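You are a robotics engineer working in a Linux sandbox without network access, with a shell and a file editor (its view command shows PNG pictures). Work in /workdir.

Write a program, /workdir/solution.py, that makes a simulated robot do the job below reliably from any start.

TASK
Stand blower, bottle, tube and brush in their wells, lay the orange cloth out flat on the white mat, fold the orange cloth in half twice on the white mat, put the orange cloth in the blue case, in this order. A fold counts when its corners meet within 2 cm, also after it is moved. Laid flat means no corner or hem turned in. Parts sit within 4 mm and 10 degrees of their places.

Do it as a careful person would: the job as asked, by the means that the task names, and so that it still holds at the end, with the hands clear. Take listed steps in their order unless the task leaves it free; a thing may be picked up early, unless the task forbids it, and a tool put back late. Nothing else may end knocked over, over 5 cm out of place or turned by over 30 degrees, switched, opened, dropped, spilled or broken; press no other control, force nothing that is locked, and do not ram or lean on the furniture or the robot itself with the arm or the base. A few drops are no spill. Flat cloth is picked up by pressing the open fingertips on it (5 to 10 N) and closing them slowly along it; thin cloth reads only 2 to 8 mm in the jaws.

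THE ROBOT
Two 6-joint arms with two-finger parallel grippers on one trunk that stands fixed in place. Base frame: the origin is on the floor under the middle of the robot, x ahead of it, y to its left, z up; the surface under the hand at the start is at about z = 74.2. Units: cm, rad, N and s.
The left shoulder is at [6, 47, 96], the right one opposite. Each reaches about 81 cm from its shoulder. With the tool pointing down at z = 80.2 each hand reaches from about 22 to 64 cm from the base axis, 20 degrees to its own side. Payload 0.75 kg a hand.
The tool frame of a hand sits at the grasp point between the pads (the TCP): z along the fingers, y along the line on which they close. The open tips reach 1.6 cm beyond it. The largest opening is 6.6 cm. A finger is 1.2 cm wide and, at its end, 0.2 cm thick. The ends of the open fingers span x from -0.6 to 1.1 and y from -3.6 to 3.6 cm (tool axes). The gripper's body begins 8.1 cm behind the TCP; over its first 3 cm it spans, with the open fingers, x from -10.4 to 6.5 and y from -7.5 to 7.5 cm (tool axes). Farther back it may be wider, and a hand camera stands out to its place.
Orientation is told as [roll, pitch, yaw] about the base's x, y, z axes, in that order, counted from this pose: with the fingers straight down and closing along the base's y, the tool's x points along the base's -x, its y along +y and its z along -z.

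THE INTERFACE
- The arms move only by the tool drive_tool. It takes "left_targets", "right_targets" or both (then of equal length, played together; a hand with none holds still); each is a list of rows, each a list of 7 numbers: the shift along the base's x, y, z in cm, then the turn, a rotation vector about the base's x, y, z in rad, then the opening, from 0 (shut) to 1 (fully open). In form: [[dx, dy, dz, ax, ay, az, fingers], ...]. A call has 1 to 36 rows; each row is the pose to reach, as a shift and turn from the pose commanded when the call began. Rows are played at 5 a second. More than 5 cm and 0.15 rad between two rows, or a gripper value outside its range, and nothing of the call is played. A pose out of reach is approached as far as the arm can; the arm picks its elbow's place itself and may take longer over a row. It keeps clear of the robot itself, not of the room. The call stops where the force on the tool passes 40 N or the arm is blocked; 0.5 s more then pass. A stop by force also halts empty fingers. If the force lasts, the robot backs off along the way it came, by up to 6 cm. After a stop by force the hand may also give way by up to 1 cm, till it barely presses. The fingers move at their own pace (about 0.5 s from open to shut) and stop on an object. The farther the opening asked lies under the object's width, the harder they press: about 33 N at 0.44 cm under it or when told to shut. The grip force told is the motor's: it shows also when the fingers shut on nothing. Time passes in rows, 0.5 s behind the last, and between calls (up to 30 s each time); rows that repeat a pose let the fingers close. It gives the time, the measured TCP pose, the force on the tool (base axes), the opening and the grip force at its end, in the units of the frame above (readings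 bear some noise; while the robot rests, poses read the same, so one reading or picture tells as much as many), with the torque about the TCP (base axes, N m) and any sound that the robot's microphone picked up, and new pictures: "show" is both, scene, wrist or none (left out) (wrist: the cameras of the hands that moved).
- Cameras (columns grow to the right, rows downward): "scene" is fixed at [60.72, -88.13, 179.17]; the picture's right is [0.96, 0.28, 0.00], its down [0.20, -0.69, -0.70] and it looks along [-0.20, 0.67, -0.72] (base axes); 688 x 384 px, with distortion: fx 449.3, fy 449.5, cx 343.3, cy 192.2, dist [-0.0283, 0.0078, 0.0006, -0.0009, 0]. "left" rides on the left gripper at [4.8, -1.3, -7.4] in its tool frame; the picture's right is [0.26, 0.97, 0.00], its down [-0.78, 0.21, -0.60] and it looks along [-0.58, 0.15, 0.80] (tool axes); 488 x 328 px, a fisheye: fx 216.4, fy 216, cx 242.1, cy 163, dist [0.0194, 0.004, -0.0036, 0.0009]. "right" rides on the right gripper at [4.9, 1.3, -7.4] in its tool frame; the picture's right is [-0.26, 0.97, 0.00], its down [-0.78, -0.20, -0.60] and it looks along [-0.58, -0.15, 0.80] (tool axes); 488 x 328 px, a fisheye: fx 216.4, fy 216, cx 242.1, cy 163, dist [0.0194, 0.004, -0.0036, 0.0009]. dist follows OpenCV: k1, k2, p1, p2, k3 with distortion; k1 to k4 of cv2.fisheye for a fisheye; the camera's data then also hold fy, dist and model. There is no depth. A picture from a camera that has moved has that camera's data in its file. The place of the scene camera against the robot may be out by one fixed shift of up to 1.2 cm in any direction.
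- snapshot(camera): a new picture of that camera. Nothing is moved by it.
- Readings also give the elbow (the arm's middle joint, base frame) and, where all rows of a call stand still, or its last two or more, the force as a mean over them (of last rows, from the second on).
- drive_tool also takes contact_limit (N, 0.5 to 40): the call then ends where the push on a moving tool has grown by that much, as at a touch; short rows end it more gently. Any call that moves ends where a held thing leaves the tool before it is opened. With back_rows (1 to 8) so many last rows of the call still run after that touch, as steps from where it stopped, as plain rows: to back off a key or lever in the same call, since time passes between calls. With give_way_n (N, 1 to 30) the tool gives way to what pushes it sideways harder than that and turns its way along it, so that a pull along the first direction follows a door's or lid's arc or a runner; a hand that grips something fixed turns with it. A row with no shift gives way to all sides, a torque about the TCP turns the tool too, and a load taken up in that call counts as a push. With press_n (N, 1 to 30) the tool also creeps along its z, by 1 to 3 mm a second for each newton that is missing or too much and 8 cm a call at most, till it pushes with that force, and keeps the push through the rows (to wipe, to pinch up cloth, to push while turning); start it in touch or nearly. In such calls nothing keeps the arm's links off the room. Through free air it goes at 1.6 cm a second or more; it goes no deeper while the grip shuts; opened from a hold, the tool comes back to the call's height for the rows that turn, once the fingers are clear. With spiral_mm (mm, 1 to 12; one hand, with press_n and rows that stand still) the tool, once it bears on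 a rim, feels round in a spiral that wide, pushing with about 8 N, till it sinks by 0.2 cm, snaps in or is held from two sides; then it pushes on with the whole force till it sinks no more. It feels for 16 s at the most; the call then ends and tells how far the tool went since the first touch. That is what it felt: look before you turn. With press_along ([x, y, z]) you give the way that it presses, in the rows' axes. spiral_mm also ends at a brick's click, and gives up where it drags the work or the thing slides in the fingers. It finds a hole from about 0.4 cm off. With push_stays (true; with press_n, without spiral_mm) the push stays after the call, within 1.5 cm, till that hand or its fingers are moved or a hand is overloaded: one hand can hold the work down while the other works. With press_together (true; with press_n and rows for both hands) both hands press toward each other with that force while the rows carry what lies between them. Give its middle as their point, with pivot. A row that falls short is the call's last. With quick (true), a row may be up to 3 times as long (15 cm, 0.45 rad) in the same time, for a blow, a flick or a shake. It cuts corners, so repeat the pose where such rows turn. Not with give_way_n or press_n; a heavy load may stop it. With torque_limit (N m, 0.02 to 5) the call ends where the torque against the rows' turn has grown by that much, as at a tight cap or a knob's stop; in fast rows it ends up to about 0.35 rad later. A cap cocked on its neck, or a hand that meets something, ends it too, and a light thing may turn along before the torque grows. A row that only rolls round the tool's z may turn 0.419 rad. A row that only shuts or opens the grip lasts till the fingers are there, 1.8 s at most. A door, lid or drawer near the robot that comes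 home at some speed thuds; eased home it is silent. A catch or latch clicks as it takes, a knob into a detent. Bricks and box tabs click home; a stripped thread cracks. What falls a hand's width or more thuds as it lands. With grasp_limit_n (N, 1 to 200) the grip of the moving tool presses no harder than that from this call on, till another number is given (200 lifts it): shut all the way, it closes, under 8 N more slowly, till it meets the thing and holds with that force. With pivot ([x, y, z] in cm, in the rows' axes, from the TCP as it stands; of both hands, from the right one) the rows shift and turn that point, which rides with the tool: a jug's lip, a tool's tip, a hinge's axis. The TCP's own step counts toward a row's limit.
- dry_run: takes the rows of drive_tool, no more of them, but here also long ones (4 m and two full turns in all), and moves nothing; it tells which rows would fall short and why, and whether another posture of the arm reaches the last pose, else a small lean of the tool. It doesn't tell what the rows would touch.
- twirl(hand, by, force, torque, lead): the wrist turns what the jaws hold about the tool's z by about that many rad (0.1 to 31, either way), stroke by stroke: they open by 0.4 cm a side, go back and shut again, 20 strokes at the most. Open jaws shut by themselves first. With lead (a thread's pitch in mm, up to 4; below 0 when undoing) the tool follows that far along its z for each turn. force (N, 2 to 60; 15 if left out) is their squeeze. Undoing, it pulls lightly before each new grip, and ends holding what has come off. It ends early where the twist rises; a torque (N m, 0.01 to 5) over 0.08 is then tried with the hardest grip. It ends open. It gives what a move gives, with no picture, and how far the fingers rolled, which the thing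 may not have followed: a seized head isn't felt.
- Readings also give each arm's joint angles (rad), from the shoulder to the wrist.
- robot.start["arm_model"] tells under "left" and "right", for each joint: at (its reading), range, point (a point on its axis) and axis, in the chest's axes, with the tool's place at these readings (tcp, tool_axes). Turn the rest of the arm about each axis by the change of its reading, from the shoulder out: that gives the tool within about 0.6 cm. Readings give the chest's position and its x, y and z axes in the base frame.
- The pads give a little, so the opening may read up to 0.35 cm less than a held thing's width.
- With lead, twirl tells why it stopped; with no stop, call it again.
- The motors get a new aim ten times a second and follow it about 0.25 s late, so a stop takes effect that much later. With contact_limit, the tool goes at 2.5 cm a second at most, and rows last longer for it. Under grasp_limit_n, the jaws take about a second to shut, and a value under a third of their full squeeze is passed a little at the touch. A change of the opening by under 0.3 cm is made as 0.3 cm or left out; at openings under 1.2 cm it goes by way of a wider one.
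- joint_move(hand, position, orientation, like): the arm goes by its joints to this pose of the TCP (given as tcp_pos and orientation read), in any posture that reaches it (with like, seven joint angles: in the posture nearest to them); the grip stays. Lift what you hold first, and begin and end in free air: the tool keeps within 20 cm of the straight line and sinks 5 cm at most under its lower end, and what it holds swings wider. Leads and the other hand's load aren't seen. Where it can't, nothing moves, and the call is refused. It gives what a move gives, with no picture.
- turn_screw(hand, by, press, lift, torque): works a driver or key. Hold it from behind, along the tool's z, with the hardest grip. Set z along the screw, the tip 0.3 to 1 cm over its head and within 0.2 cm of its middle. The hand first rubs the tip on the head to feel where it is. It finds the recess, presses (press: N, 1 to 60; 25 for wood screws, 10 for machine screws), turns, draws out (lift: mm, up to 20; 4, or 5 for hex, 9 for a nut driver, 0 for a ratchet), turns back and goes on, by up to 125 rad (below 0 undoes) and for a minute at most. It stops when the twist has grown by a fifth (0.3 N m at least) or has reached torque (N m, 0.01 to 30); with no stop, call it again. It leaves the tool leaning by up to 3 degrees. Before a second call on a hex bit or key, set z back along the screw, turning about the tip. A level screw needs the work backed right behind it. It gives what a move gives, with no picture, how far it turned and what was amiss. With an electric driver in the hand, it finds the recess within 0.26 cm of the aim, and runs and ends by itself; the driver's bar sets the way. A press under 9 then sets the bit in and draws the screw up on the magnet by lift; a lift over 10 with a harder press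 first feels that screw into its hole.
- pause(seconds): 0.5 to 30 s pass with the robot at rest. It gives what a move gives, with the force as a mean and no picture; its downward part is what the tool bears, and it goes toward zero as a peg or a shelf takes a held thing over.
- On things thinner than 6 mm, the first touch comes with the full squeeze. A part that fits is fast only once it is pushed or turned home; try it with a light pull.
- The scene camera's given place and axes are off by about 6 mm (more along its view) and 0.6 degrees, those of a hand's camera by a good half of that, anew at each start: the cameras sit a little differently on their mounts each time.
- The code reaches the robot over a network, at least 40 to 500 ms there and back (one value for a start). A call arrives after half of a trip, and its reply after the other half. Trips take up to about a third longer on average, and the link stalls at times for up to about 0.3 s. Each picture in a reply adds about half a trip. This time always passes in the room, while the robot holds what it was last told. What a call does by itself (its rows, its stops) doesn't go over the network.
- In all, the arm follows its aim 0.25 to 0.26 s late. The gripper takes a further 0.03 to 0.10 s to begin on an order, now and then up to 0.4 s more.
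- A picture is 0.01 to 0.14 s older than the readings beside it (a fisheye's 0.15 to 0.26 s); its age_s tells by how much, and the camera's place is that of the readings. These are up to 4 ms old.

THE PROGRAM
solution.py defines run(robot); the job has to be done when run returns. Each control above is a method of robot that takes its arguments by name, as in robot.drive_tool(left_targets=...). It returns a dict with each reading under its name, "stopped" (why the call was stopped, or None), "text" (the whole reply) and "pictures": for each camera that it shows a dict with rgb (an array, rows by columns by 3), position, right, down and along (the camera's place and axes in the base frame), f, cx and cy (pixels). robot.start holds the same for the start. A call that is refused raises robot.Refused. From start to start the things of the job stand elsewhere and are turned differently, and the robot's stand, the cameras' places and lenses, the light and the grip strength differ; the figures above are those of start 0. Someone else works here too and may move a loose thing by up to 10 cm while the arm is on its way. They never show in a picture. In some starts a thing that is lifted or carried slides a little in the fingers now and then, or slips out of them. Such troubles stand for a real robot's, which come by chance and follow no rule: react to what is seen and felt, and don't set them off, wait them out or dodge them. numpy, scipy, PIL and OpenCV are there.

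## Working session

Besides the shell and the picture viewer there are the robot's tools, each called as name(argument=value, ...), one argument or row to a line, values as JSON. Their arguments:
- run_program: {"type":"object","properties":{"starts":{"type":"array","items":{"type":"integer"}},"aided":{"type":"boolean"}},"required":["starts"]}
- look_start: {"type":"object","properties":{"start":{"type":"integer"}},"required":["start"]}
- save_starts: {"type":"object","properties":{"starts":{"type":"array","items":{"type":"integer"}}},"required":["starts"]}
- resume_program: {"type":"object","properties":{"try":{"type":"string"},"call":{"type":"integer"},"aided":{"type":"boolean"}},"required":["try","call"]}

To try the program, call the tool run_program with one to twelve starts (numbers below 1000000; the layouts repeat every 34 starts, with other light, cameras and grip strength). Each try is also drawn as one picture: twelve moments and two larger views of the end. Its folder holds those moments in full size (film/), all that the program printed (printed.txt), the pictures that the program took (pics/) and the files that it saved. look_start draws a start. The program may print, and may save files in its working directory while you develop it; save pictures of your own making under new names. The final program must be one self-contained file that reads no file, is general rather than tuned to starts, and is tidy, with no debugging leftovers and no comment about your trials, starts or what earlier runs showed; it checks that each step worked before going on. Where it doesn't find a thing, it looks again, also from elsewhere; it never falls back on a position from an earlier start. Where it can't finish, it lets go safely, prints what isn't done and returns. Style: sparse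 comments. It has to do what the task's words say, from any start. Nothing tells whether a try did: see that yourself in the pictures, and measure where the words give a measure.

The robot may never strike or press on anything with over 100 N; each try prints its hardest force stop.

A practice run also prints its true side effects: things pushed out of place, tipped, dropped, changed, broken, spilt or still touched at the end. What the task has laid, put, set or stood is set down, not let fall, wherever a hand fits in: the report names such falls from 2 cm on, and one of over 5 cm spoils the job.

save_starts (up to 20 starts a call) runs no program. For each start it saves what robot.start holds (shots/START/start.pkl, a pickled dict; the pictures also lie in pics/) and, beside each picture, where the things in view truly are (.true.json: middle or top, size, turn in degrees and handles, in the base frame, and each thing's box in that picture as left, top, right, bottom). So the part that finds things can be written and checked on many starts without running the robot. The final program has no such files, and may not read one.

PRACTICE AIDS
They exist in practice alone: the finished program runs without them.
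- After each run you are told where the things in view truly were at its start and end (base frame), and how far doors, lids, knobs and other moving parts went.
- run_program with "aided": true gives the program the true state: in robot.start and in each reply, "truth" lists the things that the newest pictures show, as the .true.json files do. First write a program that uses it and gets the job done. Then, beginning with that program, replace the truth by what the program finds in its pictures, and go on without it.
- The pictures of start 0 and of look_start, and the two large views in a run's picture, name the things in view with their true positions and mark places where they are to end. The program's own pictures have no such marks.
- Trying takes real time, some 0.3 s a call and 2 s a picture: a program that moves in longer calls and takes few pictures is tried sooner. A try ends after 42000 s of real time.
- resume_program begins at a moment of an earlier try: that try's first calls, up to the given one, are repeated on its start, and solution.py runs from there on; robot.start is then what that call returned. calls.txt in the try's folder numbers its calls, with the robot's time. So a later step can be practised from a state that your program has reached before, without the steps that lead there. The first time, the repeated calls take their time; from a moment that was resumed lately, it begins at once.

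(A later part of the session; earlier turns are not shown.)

View /workdir/v/a1.png

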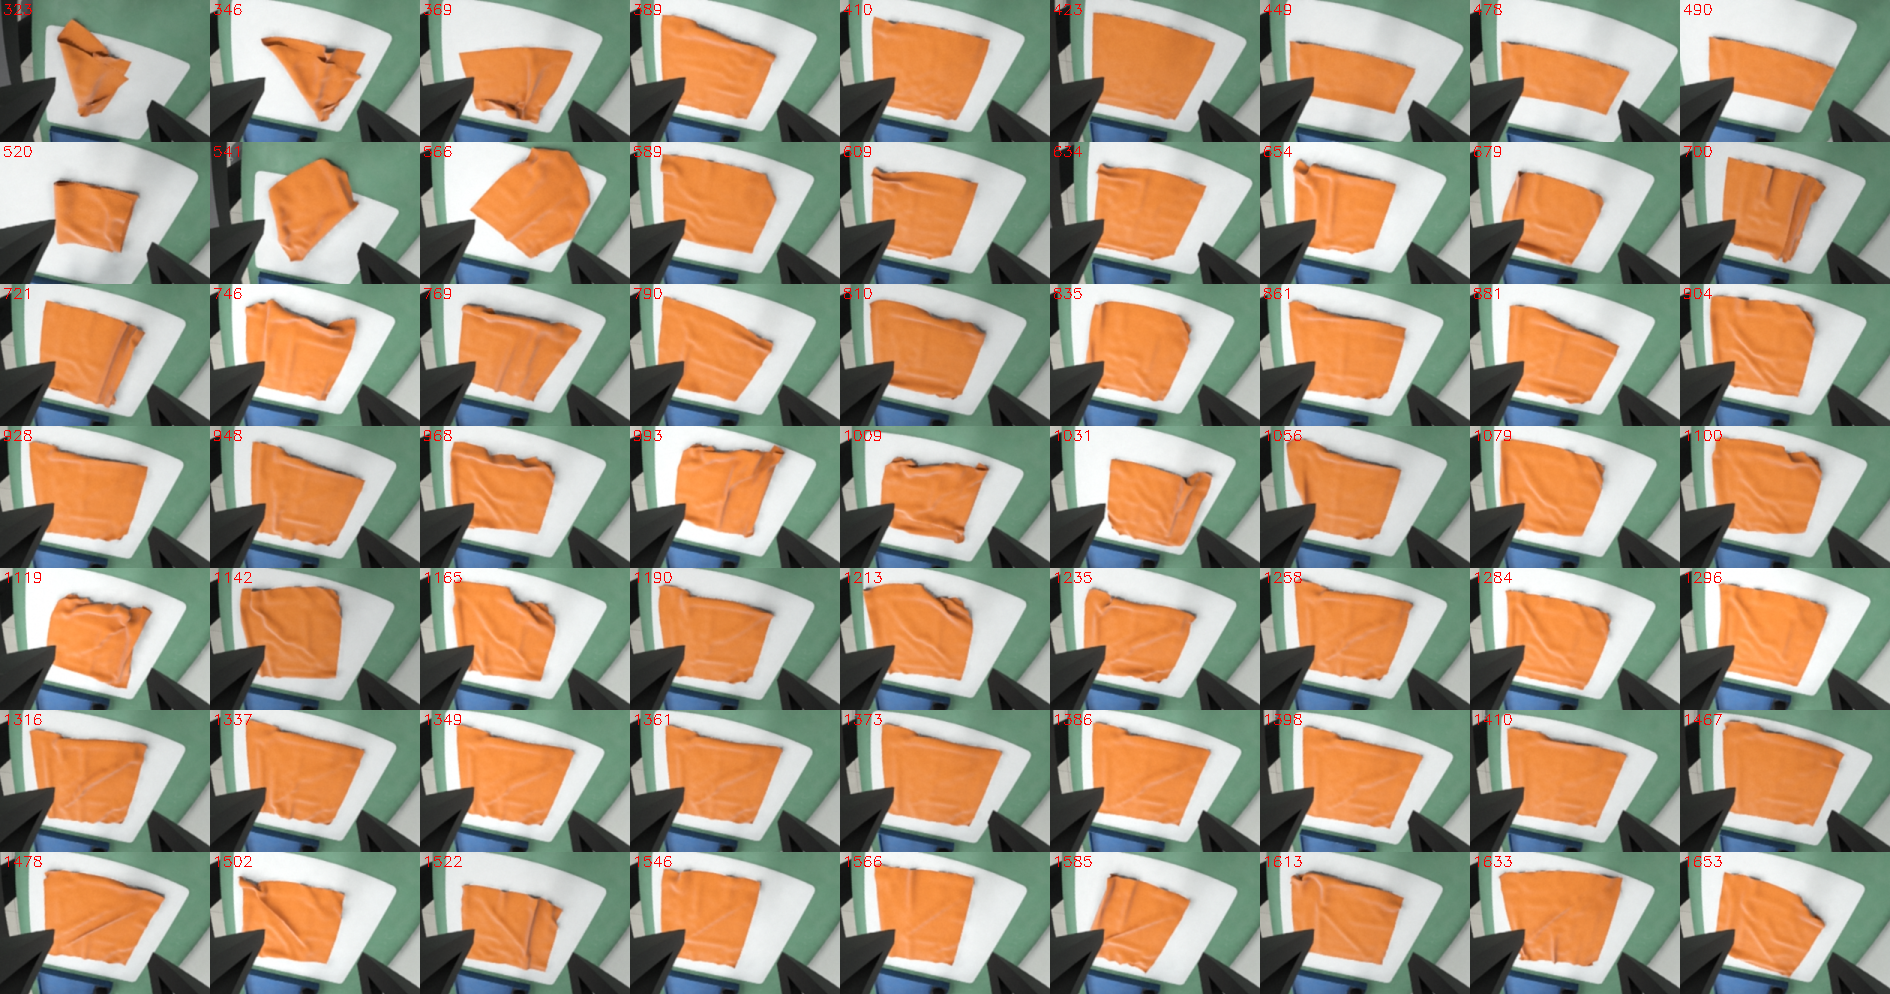

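View /workdir/v/a2.png

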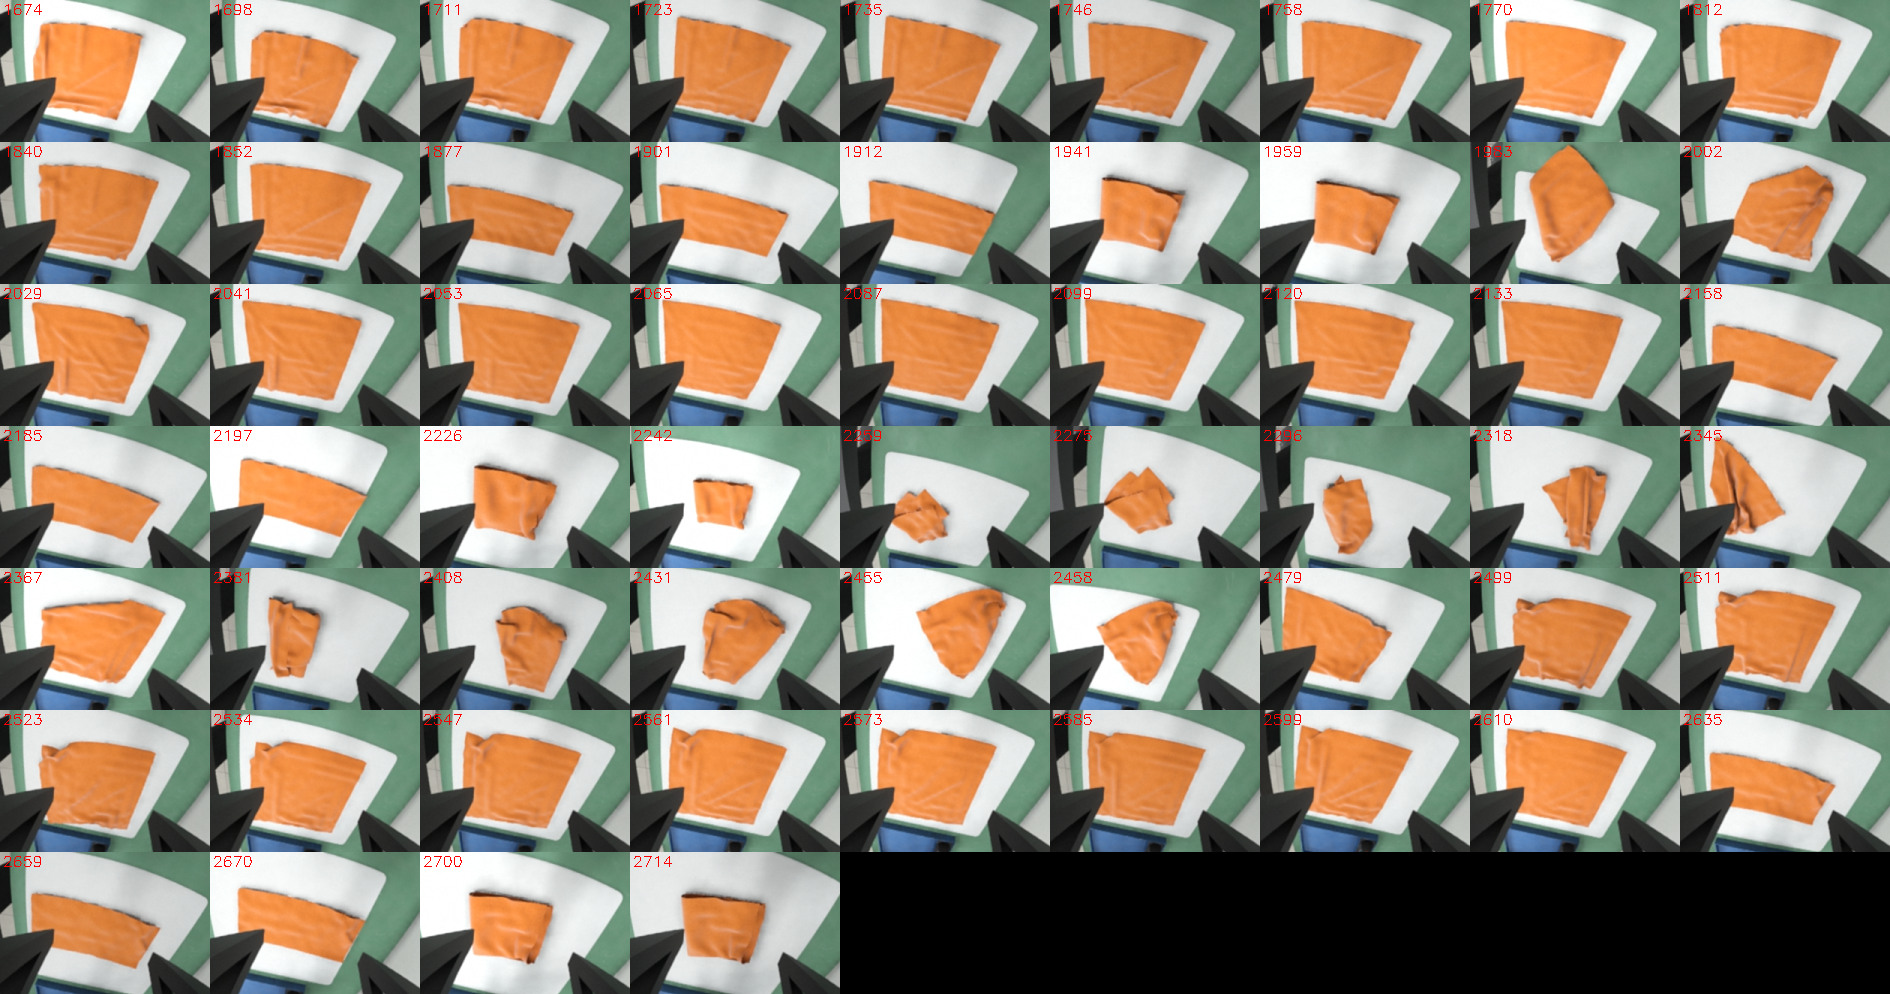

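```bash
cd /workdir && python3 -c "
import cv2,numpy as np
im=np.vstack([cv2.imread('v/t246.png')]); cv2.imwrite('v/a1.png',cv2.resize(im,None,fx=.75,fy=.75,interpolation=cv2.INTER_AREA))
im=np.vstack([cv2.imread('v/t261.png'),cv2.imread('v/t252.png')]); cv2.imwrite('v/a2.png',cv2.resize(im,None,fx=.75,fy=.75,interpolation=cv2.INTER_AREA))"; sed -n '/^class Hang/,/    def corner_grips/p' src/f_cloth.py; sed -n '/    def lay_plan/,/    def flat_place/p' src/f_cloth.py
```

```text
class Hang:
    """Where both hands are while the cloth hangs between them, to be laid down away from the robot (way 1) or towards it (-1)."""

    def __init__(self, mat, grips, turns, way):
        self.mat, self.grips, self.turns, self.way = mat, grips, turns, way
        left, right = (grip.point + grip.drift for grip in grips.values())
        self.first, self.half = (left + right) / 2, norm(left - right) / 2 - 0.5
        self.skew, self.aside = wrap(bearing(left - right) - np.pi / 2 - mat.yaw), 0.0

    def at(self, x, z, share=1.0):
        """Each hand's point and closing, this share of the way from the grips to a hem held at x across the mat."""
        centre = at_height(self.first + share * (self.mat.point(x, self.aside) - self.first), MAT_Z + z)
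        across = heading(self.mat.yaw + np.pi / 2 + (1 - share) * self.skew)
        places = {}
        for arm, grip in self.grips.items():
            inset = 1.3 + (grip.width - 0.6) * np.cos(grip.closing + self.turns[arm] - self.mat.yaw) ** 2
            places[arm] = (centre + arm.side * self.half * across - share * self.way * inset * self.mat.R[:, 0],
                           grip.closing + share * self.turns[arm])
        return places

    def poses(self, *place):
        return {arm: arm.hand(*hold) for arm, hold in self.at(*place).items()}

    def keep_off(self, balls, end):
        """Shifts the lay to the left till the right hand stays clear of these balls."""
        def gap(aside):
            self.aside = aside
            poses = [self.poses(end - back * self.way, z)[arm] for back, z in ((11, 9), (6, 6), (0, 0))]
            poses.append((poses[2][0] - 2 * self.mat.R[:, 1], poses[2][1]))
            body = poses[2][0] + HAND_CROSS @ poses[2][1].T
            return min(0, body[:, 2].min() - MAT_Z - 0.5, *[hand_gap(pose, 4.0, balls) for pose in poses])

        arm = [*self.grips][1]
        self.aside = max(np.arange(0, 8, 0.5), key=gap)

    def gap(self):
        return min(arms_gap({arm: grip.pose for arm, grip in self.grips.items()}), arms_gap(self.poses(-16, 0)) - 4 * (self.half > 10.5),
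                   *[arms_gap(self.poses(0, z, share)) for z, share in RAISING])


class Spreader(ClothHands):
    """Hangs the cloth by its likeliest corners and lays it down, again and again, till it lies flat."""

    def __init__(self, robot):
        super().__init__(robot)
        self.stale = 0  # how often a nearly flat cloth has been laid again without being turned
        self.held_line, self.repeats = self.left.shoulder, 0  # the middle of the line by which it was last hung, and how often
        self.strokes = np.zeros(6)  # since then, how often each side was smoothed, the cloth squared up, and its corners uncurled
        self.rises = np.zeros(4)

    def corner_grips(self, arm, outline, vertex, toward):
    def lay_plan(self, outline, a, b):
        """How the left hand takes vertex a and the right hand b, or None."""
        line = b.point - a.point
        turn = wrap(self.mat.yaw - np.pi / 2 - bearing(line))
        if abs(turn) > 1.9:
            return None
        way = -np.sign(cross(line, outline.centre - a.point))
        options, turns = [], {}
        for arm, vertex in zip(self.arms, (a, b)):
            turns[arm] = turn + np.clip(wrap(self.mat.yaw + np.arctan2(arm.side, way) - bearing(vertex.outward) - turn), -1.2, 1.2)
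            stations = [(self.mat.point(x, 11 * arm.side), turns[arm]) for x in (-20, 15)]
            options.append([grip for grip in self.corner_grips(arm, outline, vertex, arm.side * line) if self.turns_freely(arm, grip, stations)][:4])
        hangs = [Hang(self.mat, dict(zip(self.arms, grips)), turns, way) for grips in itertools.product(*options)]
        return min([hang for hang in hangs if hang.gap() > 1.5], default=None,
                   key=lambda hang: sum(grip.rank for grip in hang.grips.values()) - 0.1 * min(hang.gap(), 8))

    def free_sweep(self, arm, sweep, opening):
        """As much of the sweep as keeps the hand off the case and what stands in it."""
        (p, R), walls = arm.pose, self.case.spheres()
        for share in np.linspace(0, 1, 11):
            pose = p + (share + 0.1) * sweep, R
            if min(hand_gap(pose, opening, walls) - 0.2, hand_gap(pose, opening, self.obstacles()) + 0.6) < 0:
                break
        log("   sweep", share)  #D
        return share * sweep

    def lay(self, hang, taut):
        """Swings the cloth out and lays it down. The hands come down inwards, which keeps the held corners from turning
        under, and then open on the mat while they draw the hem straight."""
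        def along(*places, **options):
            self.draw({arm: [hang.at(*place)[arm] for place in places] for arm in self.arms}, **options)

        grips, way, across = hang.grips, hang.way, self.mat.R[:, 1]
        self.hover(grips)
        self.pinch(grips)
        self.cloth_at = self.mat.centre
        along(*[(0, z, share) for z, share in RAISING])
        while hang.half < 17 and not taut:
            hang.half += 0.6
            along((0, 33), step=0.5)
            reached, pull = (self.left.tip - self.right.tip) @ across / 2, (self.right.force - self.left.force) @ across / 2
            log("   pull", hang.half, reached, pull)  #D
            if pull > 9 or (pull > 3 and reached < hang.half - 0.25):
                hang.half = reached - 0.5
                break
        near, far = max(STAND_X + 4.5 - self.mat.centre[0], -28), min(66.5 - self.mat.centre[0], FAR_WALL - 9)
        end = min(self.mat.local(self.flat_place())[0] + 15 * way, far - 1)
        hang.keep_off(self.obstacles(), end)
        self.held_line = self.mat.point(end, hang.aside)
        along((end - 7 * way, 31.5), rest=4)
        swing = [hang.poses(np.clip(end - back * way, near, far), z) for back, z in SWING]
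        self.follow({arm: [poses[arm] for poses in swing] for arm in grips}, rest=0, quick=True)
        along((end - 2 * way, 4), (end, 2.8))
        hang.half -= np.clip((arms_gap(hang.poses(end, 0)) - 1) / 2, 0, 2)
        along((end, 0.6), step=0.8)
        self.land(grips, 2)
        sweeps = {arm: self.free_sweep(arm, 5 * arm.side * across, grip.width) for arm, grip in grips.items()}
        self.bear_down({arm: [(share * sweeps[arm], min(1, 1.5 * share) * grip.width / FULL_OPEN)
                              for share in np.r_[np.linspace(0.1, 1, 10), 1]] for arm, grip in grips.items()}, 2, grasp_limit_n=200)
        self.lift_off(grips)

    def haul(self, outline):
        """Lifts the cloth by any place that a hand can take and brings it to the mat."""
        inside = outline.grid.xy[::14, ::14][outline.mask[::14, ::14]]
        places = sorted(at_height(inside, MAT_Z), key=lambda place: norm(place - outline.centre))
        for place, arm, swing in itertools.product(places, self.arms, (0, 0.7, -0.7, 1.4, -1.4)):
            grip = Grip(place, bearing(place - arm.shoulder) + np.pi / 2 + swing, 5.0)
            if outline.depth(place)[0] > 2 and self.can_take(arm, grip) and hand_gap(grip.pose, grip.width, self.case.spheres()) > 0.5:
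                log("haul", arm.name, place)  #D
                self.hover({arm: grip})
                self.pinch({arm: grip}, press=7)
                self.draw({arm: [(place + 32 * UP, grip.closing)]})
                return self.drop_safely()
        raise Trouble("the cloth is out of reach")

    def flat_place(self):
```

View /workdir/v/a1.png

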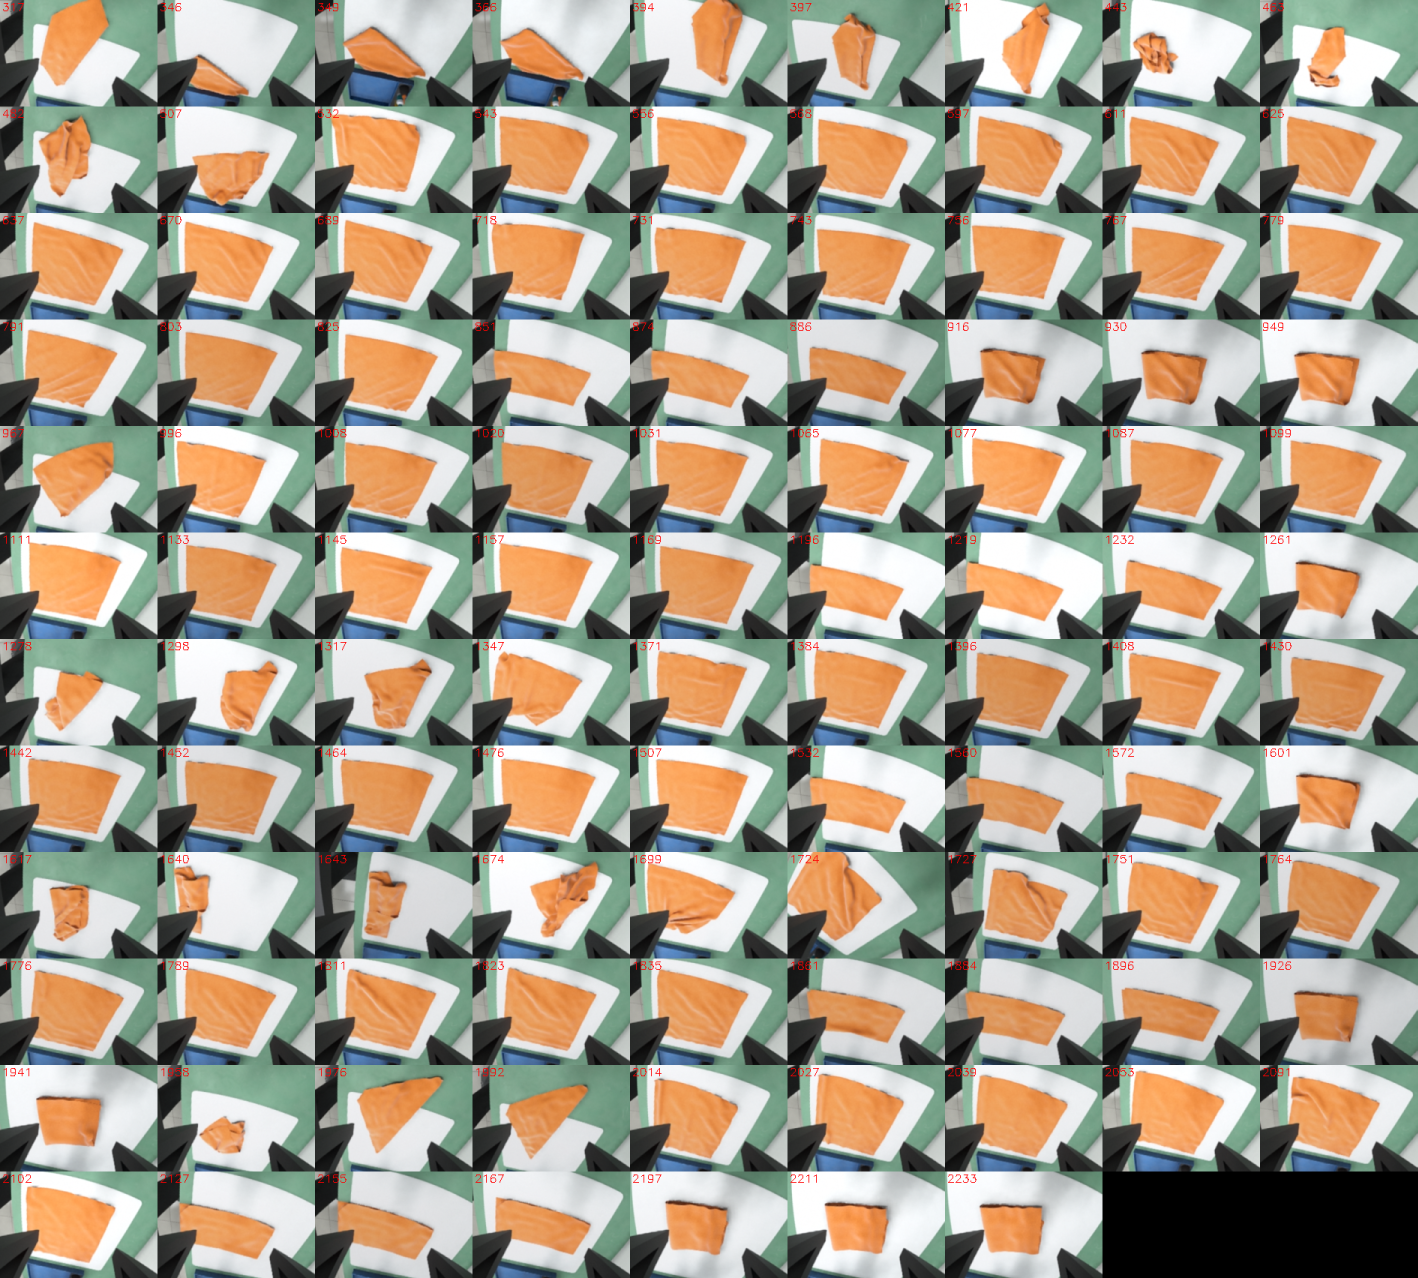

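View /workdir/v/a2.png

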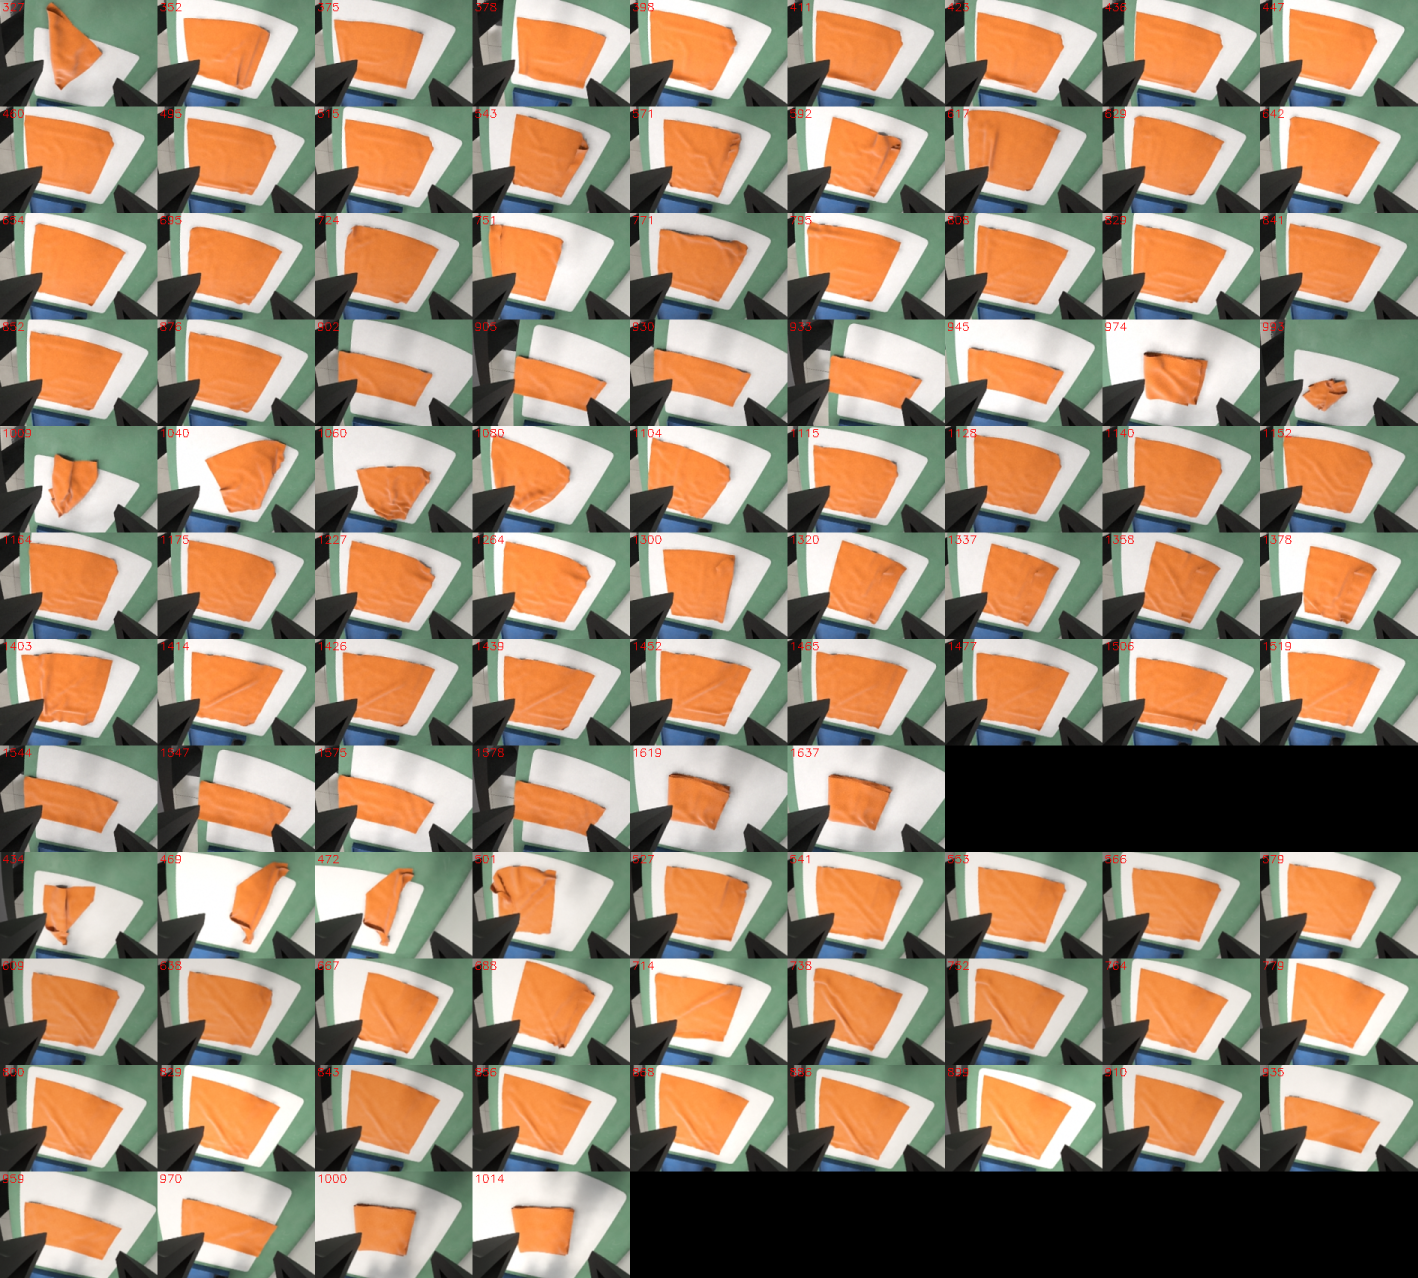

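```bash
cd /workdir && cat > z14.py <<'EOF'
import sys,glob,re,os,numpy as np
np.set_printoptions(precision=1,suppress=True,sign=' ')
def P(l): return np.array([[float(x) for x in m.split()] for m in re.findall(r'\d:\(([^)]*)\)',l)])
n=np.linalg.norm; T=[]
for d in sorted(sum([glob.glob(f'runs/{a}*') for a in sys.argv[1:]],[])):
    if not os.path.exists(d+'/log.txt'): continue
    L=open(d+'/log.txt').read().split('\n'); flat=None
    for i,l in enumerate(L):
        if l.startswith('STEP first_fold'): flat=P(L[i-1]) if len(P(L[i-1]))==4 else next((P(x) for x in L[i::-1] if x.startswith('   true')),None)
        if l.startswith('STEP second_fold'): h=P(L[i-1]); call=L[i-2].split('CALL')[-1]
        if l.startswith('  FOLDED') and len(P(l))==4 and len(h)==4:
            q=P(l); k=np.argsort(h[:,0]); ne=k[:2][np.argsort(h[k[:2],2],kind='stable')]
            fa=[next(f for f in k[2:] if (f-a)%2==1) for a in ne] if (k[2]-k[3])%2 else list(k[2:])
            if h[ne[0],2]+h[fa[0],2]>h[ne[1],2]+h[fa[1],2]: ne=ne[::-1]; fa=fa[::-1]
            mx=max(n(a-b) for a in q for b in q)
            T.append((round(mx,1),'hem bot %.1f top %.1f'%(n(h[fa[0]]-h[ne[0]]),n(h[fa[1]]-h[ne[1]])),'near',h[ne[1]]-h[ne[0]],'far',h[fa[1]]-h[fa[0]],'| q',q[fa[1]]-q[fa[0]],q[ne[1]]-q[fa[0]],q[ne[0]]-q[fa[0]],d[5:],call))
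for r in sorted(T,key=lambda r:r[0]): print(*r)
EOF
python3 z14.py 284 285 289
```

```text
0.9 hem bot 29.5 top 28.7 near [ 0.9  0.3  0. ] far [ 0.1  0.2  0.2] | q [ 0.2  0.1  0.2] [ 0.  -0.1  0.6] [ 0.1 -0.5  0.7] 284_start205  [455]
0.9 hem bot 29.6 top 29.2 near [ 0.4  0.3  0.7] far [ 0.   0.6  0.4] | q [ 0.   0.6  0.2] [ 0.6  0.3  0.2] [ 0.1 -0.2  0.7] 285_start217  [554]
1.1 hem bot 29.3 top 29.3 near [ 0.7  0.5  0.7] far [ 0.7  0.3  0.1] | q [ 0.7  0.3  0.3] [-0.2  0.9  0.4] [ 0.   0.3  1.1] 284_start202  [1196]
1.1 hem bot 29.3 top 28.6 near [ 1.   0.5  0.3] far [ 0.3  0.1  0.1] | q [ 0.2  0.1  0.1] [ 0.9  0.   0. ] [ 0.9  0.2  0.6] 284_start206  [986]
1.1 hem bot 29.5 top 29.5 near [ 0.3  0.4  0.1] far [ 0.3  0.3  0.2] | q [ 0.1  0.3  0.1] [ 0.9  0.5  0.2] [ 0.2 -0.3  0.6] 285_start212  [560]
1.1 hem bot 29.6 top 29.1 near [ 1.   0.3  0.1] far [ 0.5  0.3  0.2] | q [ 0.5  0.1  0.1] [-0.5  0.3  0.4] [-0.4  0.1  0.7] 285_start218  [511]
1.3 hem bot 28.2 top 28.9 near [-1.2  0.5  1. ] far [-0.5 -0.4 -0.3] | q [-0.4 -0.4 -0.3] [ 0.5 -0.5  0.3] [-0.4 -1.2  0.4] 285_start223  [607]
1.4 hem bot 29.2 top 29.0 near [ 0.   0.   0.9] far [-0.1  0.5  0.1] | q [-0.2  0.3  0.1] [ 0.7  0.4  0.1] [-0.3  0.4  1.1] 284_start200  [950]
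1.4 hem bot 29.4 top 28.7 near [ 1.2  0.6  0.1] far [ 0.4  0.2  0.6] | q [ 0.4  0.1  0.2] [-0.3  1.3  0.1] [-0.2  0.2  0.5] 284_start204  [783]
1.6 hem bot 29.5 top 29.2 near [ 0.9  0.8  0.5] far [ 0.5  0.1  0.2] | q [ 0.5  0.   0.5] [ 0.  -0.5  0.9] [-0.4 -0.3  1.5] 284_start208  [1237]
1.6 hem bot 29.2 top 28.9 near [ 0.   0.   0.2] far [-0.3  0.5  0.1] | q [-0.1  0.3  0.3] [ 1.4 -0.3  0.6] [ 0.5 -0.1  0.7] 284_start209  [618]
1.6 hem bot 29.2 top 28.8 near [ 0.7  0.6  0.5] far [ 0.3  0.5  0.3] | q [ 0.2  0.5  0.2] [-0.7  1.4  0.1] [-0.7  1.   1.1] 285_start215  [485]
1.6 hem bot 29.5 top 29.3 near [ 0.4  0.5  1.1] far [ 0.2  0.4  0. ] | q [ 0.1  0.3  0.1] [ 1.   0.   0.1] [-0.1  0.   1.2] 285_start220  [633]
1.7 hem bot 29.5 top 29.3 near [ 0.   0.2  0.4] far [-0.2  0.4  0. ] | q [-0.4  0.4  0. ] [ 0.1  0.2  0.3] [-1.1  0.4  1.3] 285_start221  [474]
1.7 hem bot 29.6 top 28.8 near [ 0.5  0.5  0.1] far [-0.3  0.5  0. ] | q [-0.4  0.5  0. ] [-0.2  0.2  1.1] [-0.7 -0.3  1.5] 285_start222  [553]
1.8 hem bot 29.6 top 29.1 near [ 0.2  0.2  0.5] far [-0.3  0.4  0.5] | q [-0.2  0.4  0.2] [ 1.5 -0.1  0. ] [ 0.9 -0.6  0.3] 284_start201  [591]
1.8 hem bot 29.4 top 29.4 near [ 0.2  0.4  0. ] far [ 0.2  0.3  0.5] | q [ 0.1  0.3  0.5] [ 1.1 -0.3  1.4] [ 0.3  0.   1.6] 284_start207  [522]
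1.8 hem bot 29.7 top 28.6 near [-0.5  0.2  0.1] far [-1.6  0.5  0.3] | q [-1.5  0.5  0.2] [-0.2 -0.2  0.5] [-1.5 -0.4  1. ] 289_start221  [288]
1.9 hem bot 29.5 top 29.1 near [-0.5 -0.1  0.1] far [-0.9  0.7  0. ] | q [-0.9  0.5  0.2] [ 0.8  1.1  0.8] [-0.6  0.8  0.7] 284_start206  [616]
1.9 hem bot 29.5 top 28.8 near [ 0.8  0.3  0.1] far [ 0.1  0.4  0.4] | q [ 0.   0.3  0.2] [ 1.  -1.3  0.5] [-0.1 -0.3  0.6] 284_start211  [620]
2.0 hem bot 29.6 top 29.1 near [ 0.3  0.3  0.3] far [-0.2  0.2  0.2] | q [-0.4  0.2  0.2] [ 0.7 -0.3  0.8] [-0.7 -0.3  1.9] 284_start200  [609]
2.0 hem bot 29.5 top 29.2 near [ 0.3  0.2  0.1] far [ 0.   0.4  0.2] | q [-0.2  0.3  0.1] [ 1.3  0.1  0.3] [ 1.  -1.2  0.6] 285_start214  [514]
2.2 hem bot 29.6 top 29.1 near [ 0.6  0.1  0.2] far [ 0.1  0.5  0.2] | q [-0.1  0.5  0.4] [ 2.  0.  0.] [ 1.  -0.1  0.9] 284_start208  [834]
2.2 hem bot 29.1 top 29.0 near [-0.5  0.   0.4] far [-0.6  0.4  0.6] | q [-0.3  0.3  0.7] [ 0.5  0.   0.9] [-1.3  0.3  1.7] 285_start219  [1216]
2.3 hem bot 28.9 top 28.6 near [ 0.5  0.1  0.6] far [ 0.2  0.6  0.5] | q [ 0.1  0.6  0.6] [ 0.3  1.   1. ] [-1.   0.3  2. ] 285_start219  [863]
2.5 hem bot 29.6 top 29.4 near [-0.2 -0.1  0.4] far [-0.4  0.5  0. ] | q [-0.4  0.5  0. ] [-0.8  0.4  0.2] [-2.1  0.1  1.3] 289_start221  [63]
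2.6 hem bot 28.1 top 28.9 near [ 0.8  0.1  1. ] far [ 1.7  1.7  0. ] | q [ 1.5  1.8  0.1] [ 1.3  2.   0.2] [ 1.4  1.1  1.9] 284_start202  [443]
2.6 hem bot 29.6 top 29.1 near [ 0.4  0.3  0.3] far [-0.1  0.4  0.3] | q [-0.9  0.6  0.1] [ 1.7  0.7  0. ] [ 0.2  0.5  1.3] 284_start204  [449]
2.6 hem bot 28.0 top 28.8 near [ 0.7  0.1  0.2] far [ 1.6  2.2  0. ] | q [ 1.4  2.2  0. ] [ 1.3  2.1  0.2] [ 0.6  2.1  0.6] 285_start216  [458]
2.6 hem bot 29.1 top 28.8 near [-0.1  0.3  0.3] far [-0.4  0.2  0.6] | q [-0.5  0.2  0.6] [ 0.3  0.4  1.2] [-1.3 -0.2  2.2] 285_start219  [570]
3.0 hem bot 28.0 top 29.0 near [ 1.1  0.5  0.3] far [ 2.2  1.8  0.3] | q [ 2.   1.8  0. ] [ 1.5  2.6  0.2] [ 1.7  1.9  1. ] 284_start203  [635]
3.3 hem bot 27.9 top 28.8 near [ 0.7  0.5  0.3] far [ 1.7  1.6  0.2] | q [ 1.4  1.5  0.1] [ 2.1  2.5  0. ] [ 1.6  2.4  1.4] 284_start206  [1303]
3.5 hem bot 29.4 top 29.3 near [-0.1  0.2  0.1] far [-0.2  0.3  0. ] | q [-0.7  0.4  0. ] [ 2.8  0.9  0. ] [ 1.4  0.7  0.2] 284_start206  [437]
14.8 hem bot 29.2 top 29.7 near [-1.4 -3.  -0.1] far [-0.7  0.7  0.3] | q [-1.   0.5  0.1] [ -6.4 -13.3   0.1] [ 0.2 -0.8  0.5] 284_start210  [601]
```

```bash
cd /workdir && grep -n "def held_log" -A8 dev.py && cat > z15.py <<'EOF'
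import sys,glob,re,os,numpy as np
np.set_printoptions(precision=2,suppress=True,sign=' ',linewidth=200)
def P(l): return np.array([[float(x) for x in m.split()] for m in re.findall(r'\d:\(([^)]*)\)',l)])
def F(l): return np.array([float(x) for x in re.findall(r'-?\d+\.?\d*',l)])
def H(l,s): return F(re.search(s+r' \(([^)]*)\)',l)[1])
n=np.linalg.norm; T=[];N=[]
for d in sorted(sum([glob.glob(f'runs/{a}*') for a in sys.argv[1:]],[])):
    if not os.path.exists(d+'/log.txt'): continue
    src=open(d+'/solution.py').read(); m=re.search(r'last, line = far_left - \(([\d.]+) \+ span / 2\) \* across - ([\d.]+) \* way',src)
    if not m: continue
    side,back=float(m[1]),float(m[2]); S={}
    for l in open(d+'/log.txt').read().split('\n'):
        k=l.split()[0] if l.split() else ''
        S[k]=l
        if k=='FOLDED' and len(P(l))==4 and len(P(S['top_']))==4 and len(P(S['down_']))==4:
            top=P(S['top_']); o=np.argsort(top[:,2]); lo,hi=o[:2],o[2:]; q=P(l); dn=P(S['down_']); held=F(S['HELD'])[:6].reshape(2,3); seen=F(S['seen'])[:2]
            if n(top[hi[0]]-top[hi[1]])>3 or n(top[lo[0]]-top[lo[1]])>1.9: continue
            tip=H(S['down_'],'L'); fx=top[lo,0].max()
            T.append([q[hi,0].mean()-q[lo,0].mean()+back-3.5,-held[:,2].mean(),seen[0]-fx,tip[0]-seen[0]+back,dn[hi,0].mean()-tip[0],q[hi,0].mean()-dn[hi,0].mean(),q[lo,0].mean()-top[lo,0].mean(),tip[2],dn[hi,2].mean(),F(S['span'])[0],back]); N.append(d[5:])
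T=np.array(T); names='over depth seenerr tiperr flap fall bottomslip tipz cornerz span back'.split()
print(names)
for i in np.argsort(T[:,0]): print(T[i],N[i])
print('mean',T.mean(0)); print('sd',T.std(0)); print('corr',np.corrcoef(T.T)[0])
EOF
python3 z15.py 28 2>/dev/null
```

```text
476:def held_log(c):
477-    if not truth(c,'cloth'): return
478-    L=c.left; o=cc(c); o=o[np.argsort(norm(o-L.tip))[:2]]; H=(o-L.tip)@L.pose[1]; log('  HELD',H.ravel(),'apart',norm(H[0]-H[1]),L.opening)
479-def peek(c,arm,p,yaw,h=9,back=1.5,tag=''):
480-    pose=c.viewpoint(arm,p,h,wrap(yaw-bearing(p-arm.shoulder)),back,V.get('dip',.45))
481-    if pose is None: log('no view',tag,yaw); return
482-    c.take_turn(arm); c.rise(arm,84); c.go(arm,arm.raised(pose,5),pose,grip=1.0,step=3,rest=2); v=c.look(arm); u=v.project(p).astype(int)
483-    im=cv2.copyMakeBorder(v.rgb,100,100,100,100,0)[u[1]+50:u[1]+155,u[0]+35:u[0]+165][::-1,::-1]; im=cv2.resize(im,(260*2,210*2),interpolation=cv2.INTER_CUBIC)
484-    if truth(c,'cloth'):
['over', 'depth', 'seenerr', 'tiperr', 'flap', 'fall', 'bottomslip', 'tipz', 'cornerz', 'span', 'back']
[-0.8   2.41  0.04 -0.29 -0.1   3.1   0.3   1.8   3.3  10.19  3.15] 284_start208
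[-0.8   2.51 -0.22 -0.03  0.    2.6   0.    2.    3.3   9.33  3.15] 284_start202
[-0.8   2.06  0.62 -0.17  0.    2.25  0.15  1.9   2.85  9.21  3.15] 284_start204
[-0.8   2.28  0.27 -0.17  0.1   2.4   0.    1.8   2.9   9.78  3.5 ] 285_start215
[-0.7   2.03  0.27 -0.07 -0.1   2.55  0.05  2.1   3.1  10.22  3.5 ] 285_start218
[-0.4   2.49  0.04  0.21  0.    2.75 -0.05  1.9   3.65 10.93  3.15] 284_start205
[-0.4   3.23  0.35 -0.15  0.    2.95  0.1   1.9   4.05  9.48  3.5 ] 285_start219
[-0.3   2.8  -0.25  0.25 -0.05  3.15  0.1   2.    3.85 10.45  3.5 ] 285_start221
[-0.25  3.6   0.02 -0.02 -0.25  3.25  0.1   1.8   4.65  9.07  3.5 ] 285_start219
[-0.25  2.48 -0.04  0.24  0.    3.2   0.45  2.1   3.4   9.99  3.5 ] 285_start219
[-0.25  2.52 -0.02  0.22  0.1   2.75  0.    2.1   3.55  9.96  3.5 ] 285_start222
[-0.15  2.6   0.04  0.21 -0.1   3.1   0.1   2.1   3.7  10.64  3.15] 284_start200
[-0.05  3.04  0.25  0.3  -0.15  3.05  0.1   2.    3.8  10.06  3.15] 284_start200
[ 0.1   2.59  0.1   0.15 -0.1   3.45  0.05  2.    4.2  10.13  3.15] 284_start211
[ 0.2   3.21 -0.47  0.32  0.15  3.25  0.05  1.8   4.15  9.86  3.15] 284_start206
[ 0.25  1.52  0.54  0.16 -0.25  2.9  -0.15  1.9   2.45  9.77  3.5 ] 285_start223
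[ 0.3   2.71  0.35  0.1  -0.05  3.35  0.    2.1   4.   10.11  3.15] 284_start207
[ 0.35  2.53  0.63 -0.03  0.    3.25  0.05  1.9   3.35 10.22  3.5 ] 285_start217
[ 0.4   2.61  0.42  0.28 -0.1   3.35  0.05  2.2   3.75  9.83  3.5 ] 285_start220
[ 0.45  3.15 -0.27  0.12  0.35  3.75  0.05  1.8   4.6   9.73  3.15] 284_start206
[ 0.5   2.71  0.    0.5   0.05  3.3  -0.05  1.8   3.65  9.47  3.5 ] 285_start212
[  0.65   2.7    0.2    0.15   0.15   3.7    0.2    2.     3.85  10.56   3.15] 284_start209
[ 0.95  2.73  0.1   0.25  0.05  3.95  0.05  2.2   3.75  9.25  3.15] 284_start201
[ 1.05  3.28 -0.27  0.82 -0.2   3.75  0.05  2.2   4.75  9.17  3.15] 284_start204
[ 1.2   3.18  0.14  0.21  0.05  4.25  0.05  1.8   4.3   9.65  3.15] 284_start208
[ 1.25  3.3   0.29  0.11 -0.1   4.35  0.05  1.9   4.45  9.82  3.5 ] 285_start214
[ 2.1   3.76 -0.32  0.37  0.1   5.3   0.2   2.1   5.    8.86  3.15] 284_start206
mean [ 0.14  2.74  0.1   0.15 -0.02  3.3   0.08  1.97  3.79  9.84  3.31]
sd [ 0.72  0.49  0.28  0.23  0.13  0.64  0.11  0.14  0.6   0.5   0.17]
corr [ 1.    0.57 -0.19  0.61  0.15  0.93 -0.05  0.22  0.65 -0.33 -0.2 ]
```

```bash
cd /workdir && cat > z16.py <<'EOF'
from lib import *
import sys,glob,re,pickle
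def P(l): return np.array([[float(x) for x in m.split()] for m in re.findall(r'\d:\(([^)]*)\)',l)])
def F(l): return np.array([float(x) for x in re.findall(r'-?\d+\.?\d*',l)])
def H(l,s): return F(re.search(s+r' \(([^)]*)\)',l)[1])
n=np.linalg.norm; out=[]
for d in sorted(sum([glob.glob(f'runs/{a}*') for a in sys.argv[1:]],[])):
    if not os.path.exists(d+'/log.txt') or not os.path.exists(d+'/shots.pkl'): continue
    src=open(d+'/solution.py').read(); m=re.search(r'last, line = far_left - \(([\d.]+) \+ span / 2\) \* across - ([\d.]+) \* way',src)
    if not m: continue
    side,back=float(m[1]),float(m[2]); S={}; shots=None
    for l in open(d+'/log.txt').read().split('\n'):
        k=l.split()[0] if l.split() else ''
        S[k]=l
        if k=='FOLDED' and len(P(l))==4 and len(P(S['top_']))==4 and len(P(S['down_']))==4:
            top=P(S['top_']); o=np.argsort(top[:,2]); lo,hi=o[:2],o[2:]; q=P(l); dn=P(S['down_']); held=F(S['HELD'])[:6].reshape(2,3); seen=F(S['seen'])[:2]
            if n(top[hi[0]]-top[hi[1]])>3 or n(top[lo[0]]-top[lo[1]])>1.9: continue
            shots=shots or load(d+'/shots'); best=None
            for v in shots:
                t=next((t for t in v.truth or [] if 'cloth' in t['name']),None)
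                if t:
                    c=np.array(t['own_corners']); e=np.abs((c-c.mean(0))-(top-top.mean(0))).max()
                    if e<.35: best=v; break
            if best is None: print('none',d); continue
            out.append(dict(view=best,name=d[5:],over=q[hi,0].mean()-q[lo,0].mean()+back-3.5,lat=q[hi,1].mean()-q[lo,1].mean()+side-1.8,held=held,fall=q[hi,0].mean()-dn[hi,0].mean(),span=F(S['span'])[0],seenerr=seen[0]-top[lo,0].max(),tipz=H(S['down_'],'L')[2],tiperr=H(S['down_'],'L')[0]-seen[0]+back))
out.sort(key=lambda r:r['fall']); pickle.dump(out,open('held.pkl','wb')); ims=[]
for r in out:
    im=r['view'].rgb[60:300,140:380].copy(); cv2.putText(im,'f%.1f o%.1f l%.1f d%.1f'%(r['fall'],r['over'],r['lat'],-r['held'][:,2].mean()),(3,14),0,.5,(0,0,255),1); ims.append(im)
sheet(ims,'v/a.png',7); print(len(out))
EOF
python3 z16.py 27 28
```

```text
27
```

View /workdir/v/a.png

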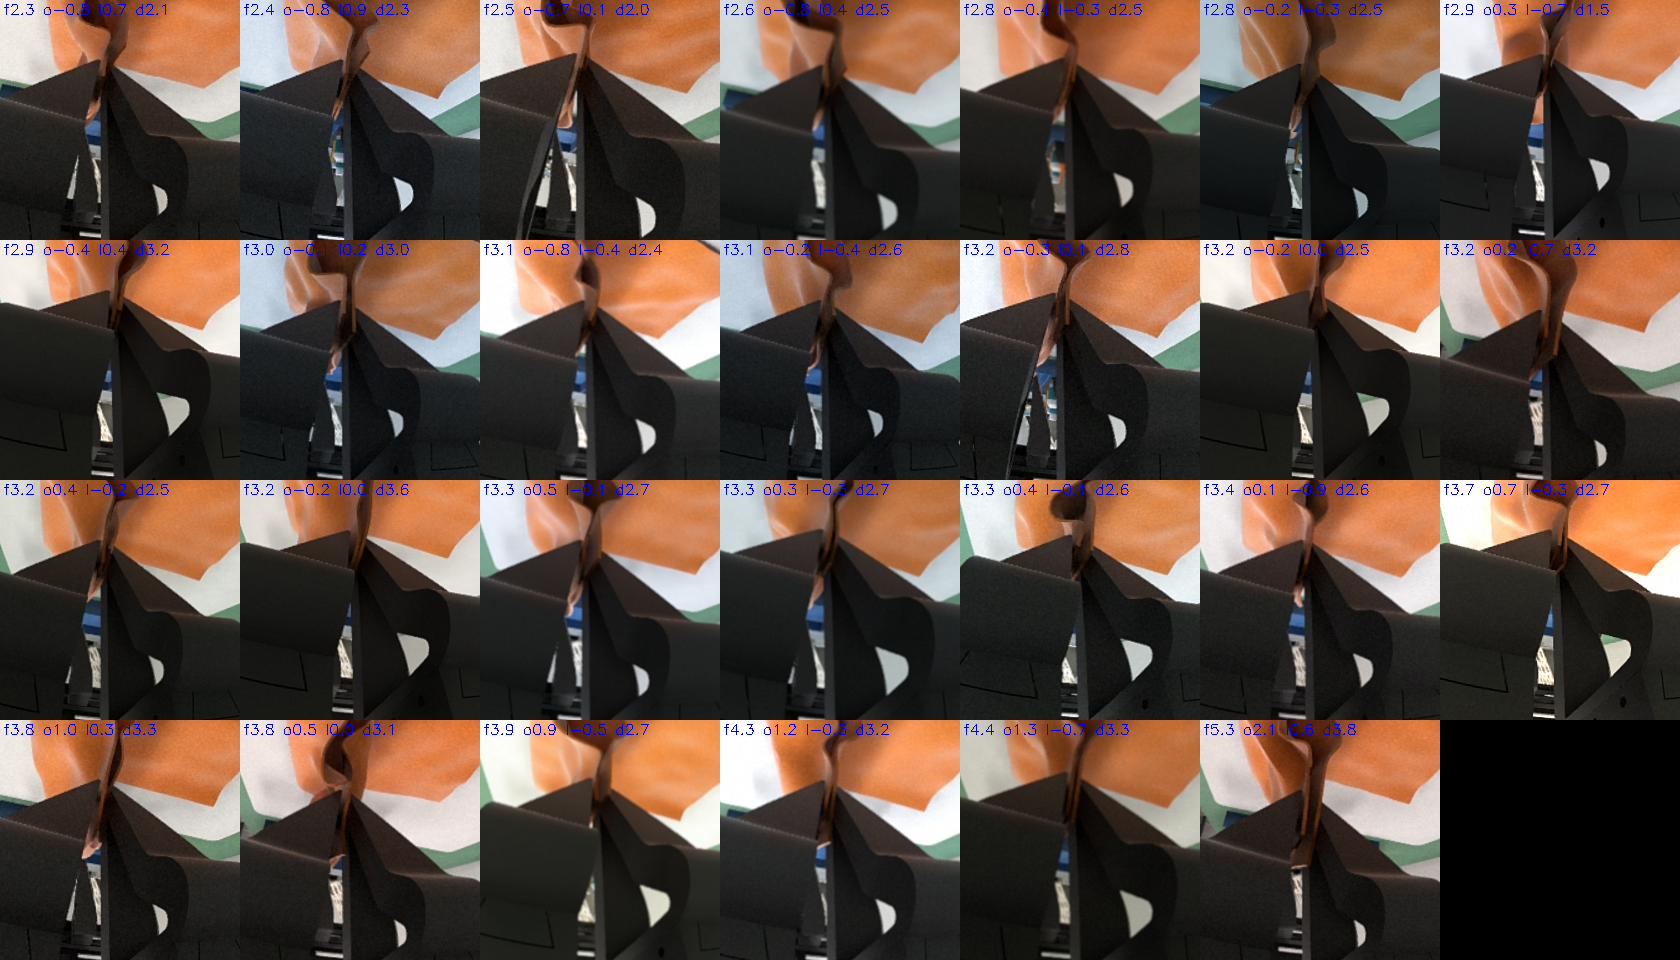

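```bash
cd /workdir && python3 - <<'EOF'
s=open('z16.py').read()
s=s.replace("for v in shots:","for k,v in enumerate(shots):").replace("best=v; break","best=shots[k-4]; shut=shots[k-3]; break").replace("dict(view=best,","dict(view=best,shut=shut,")
s=s.replace("rgb[60:300,140:380].copy()","rgb[20:290,110:440].copy()").replace("sheet(ims,'v/a.png',7)","sheet(ims,'v/a.png',6,.9)")
open('z16.py','w').write(s)
EOF
python3 z16.py 27 28
```

```text
27
```

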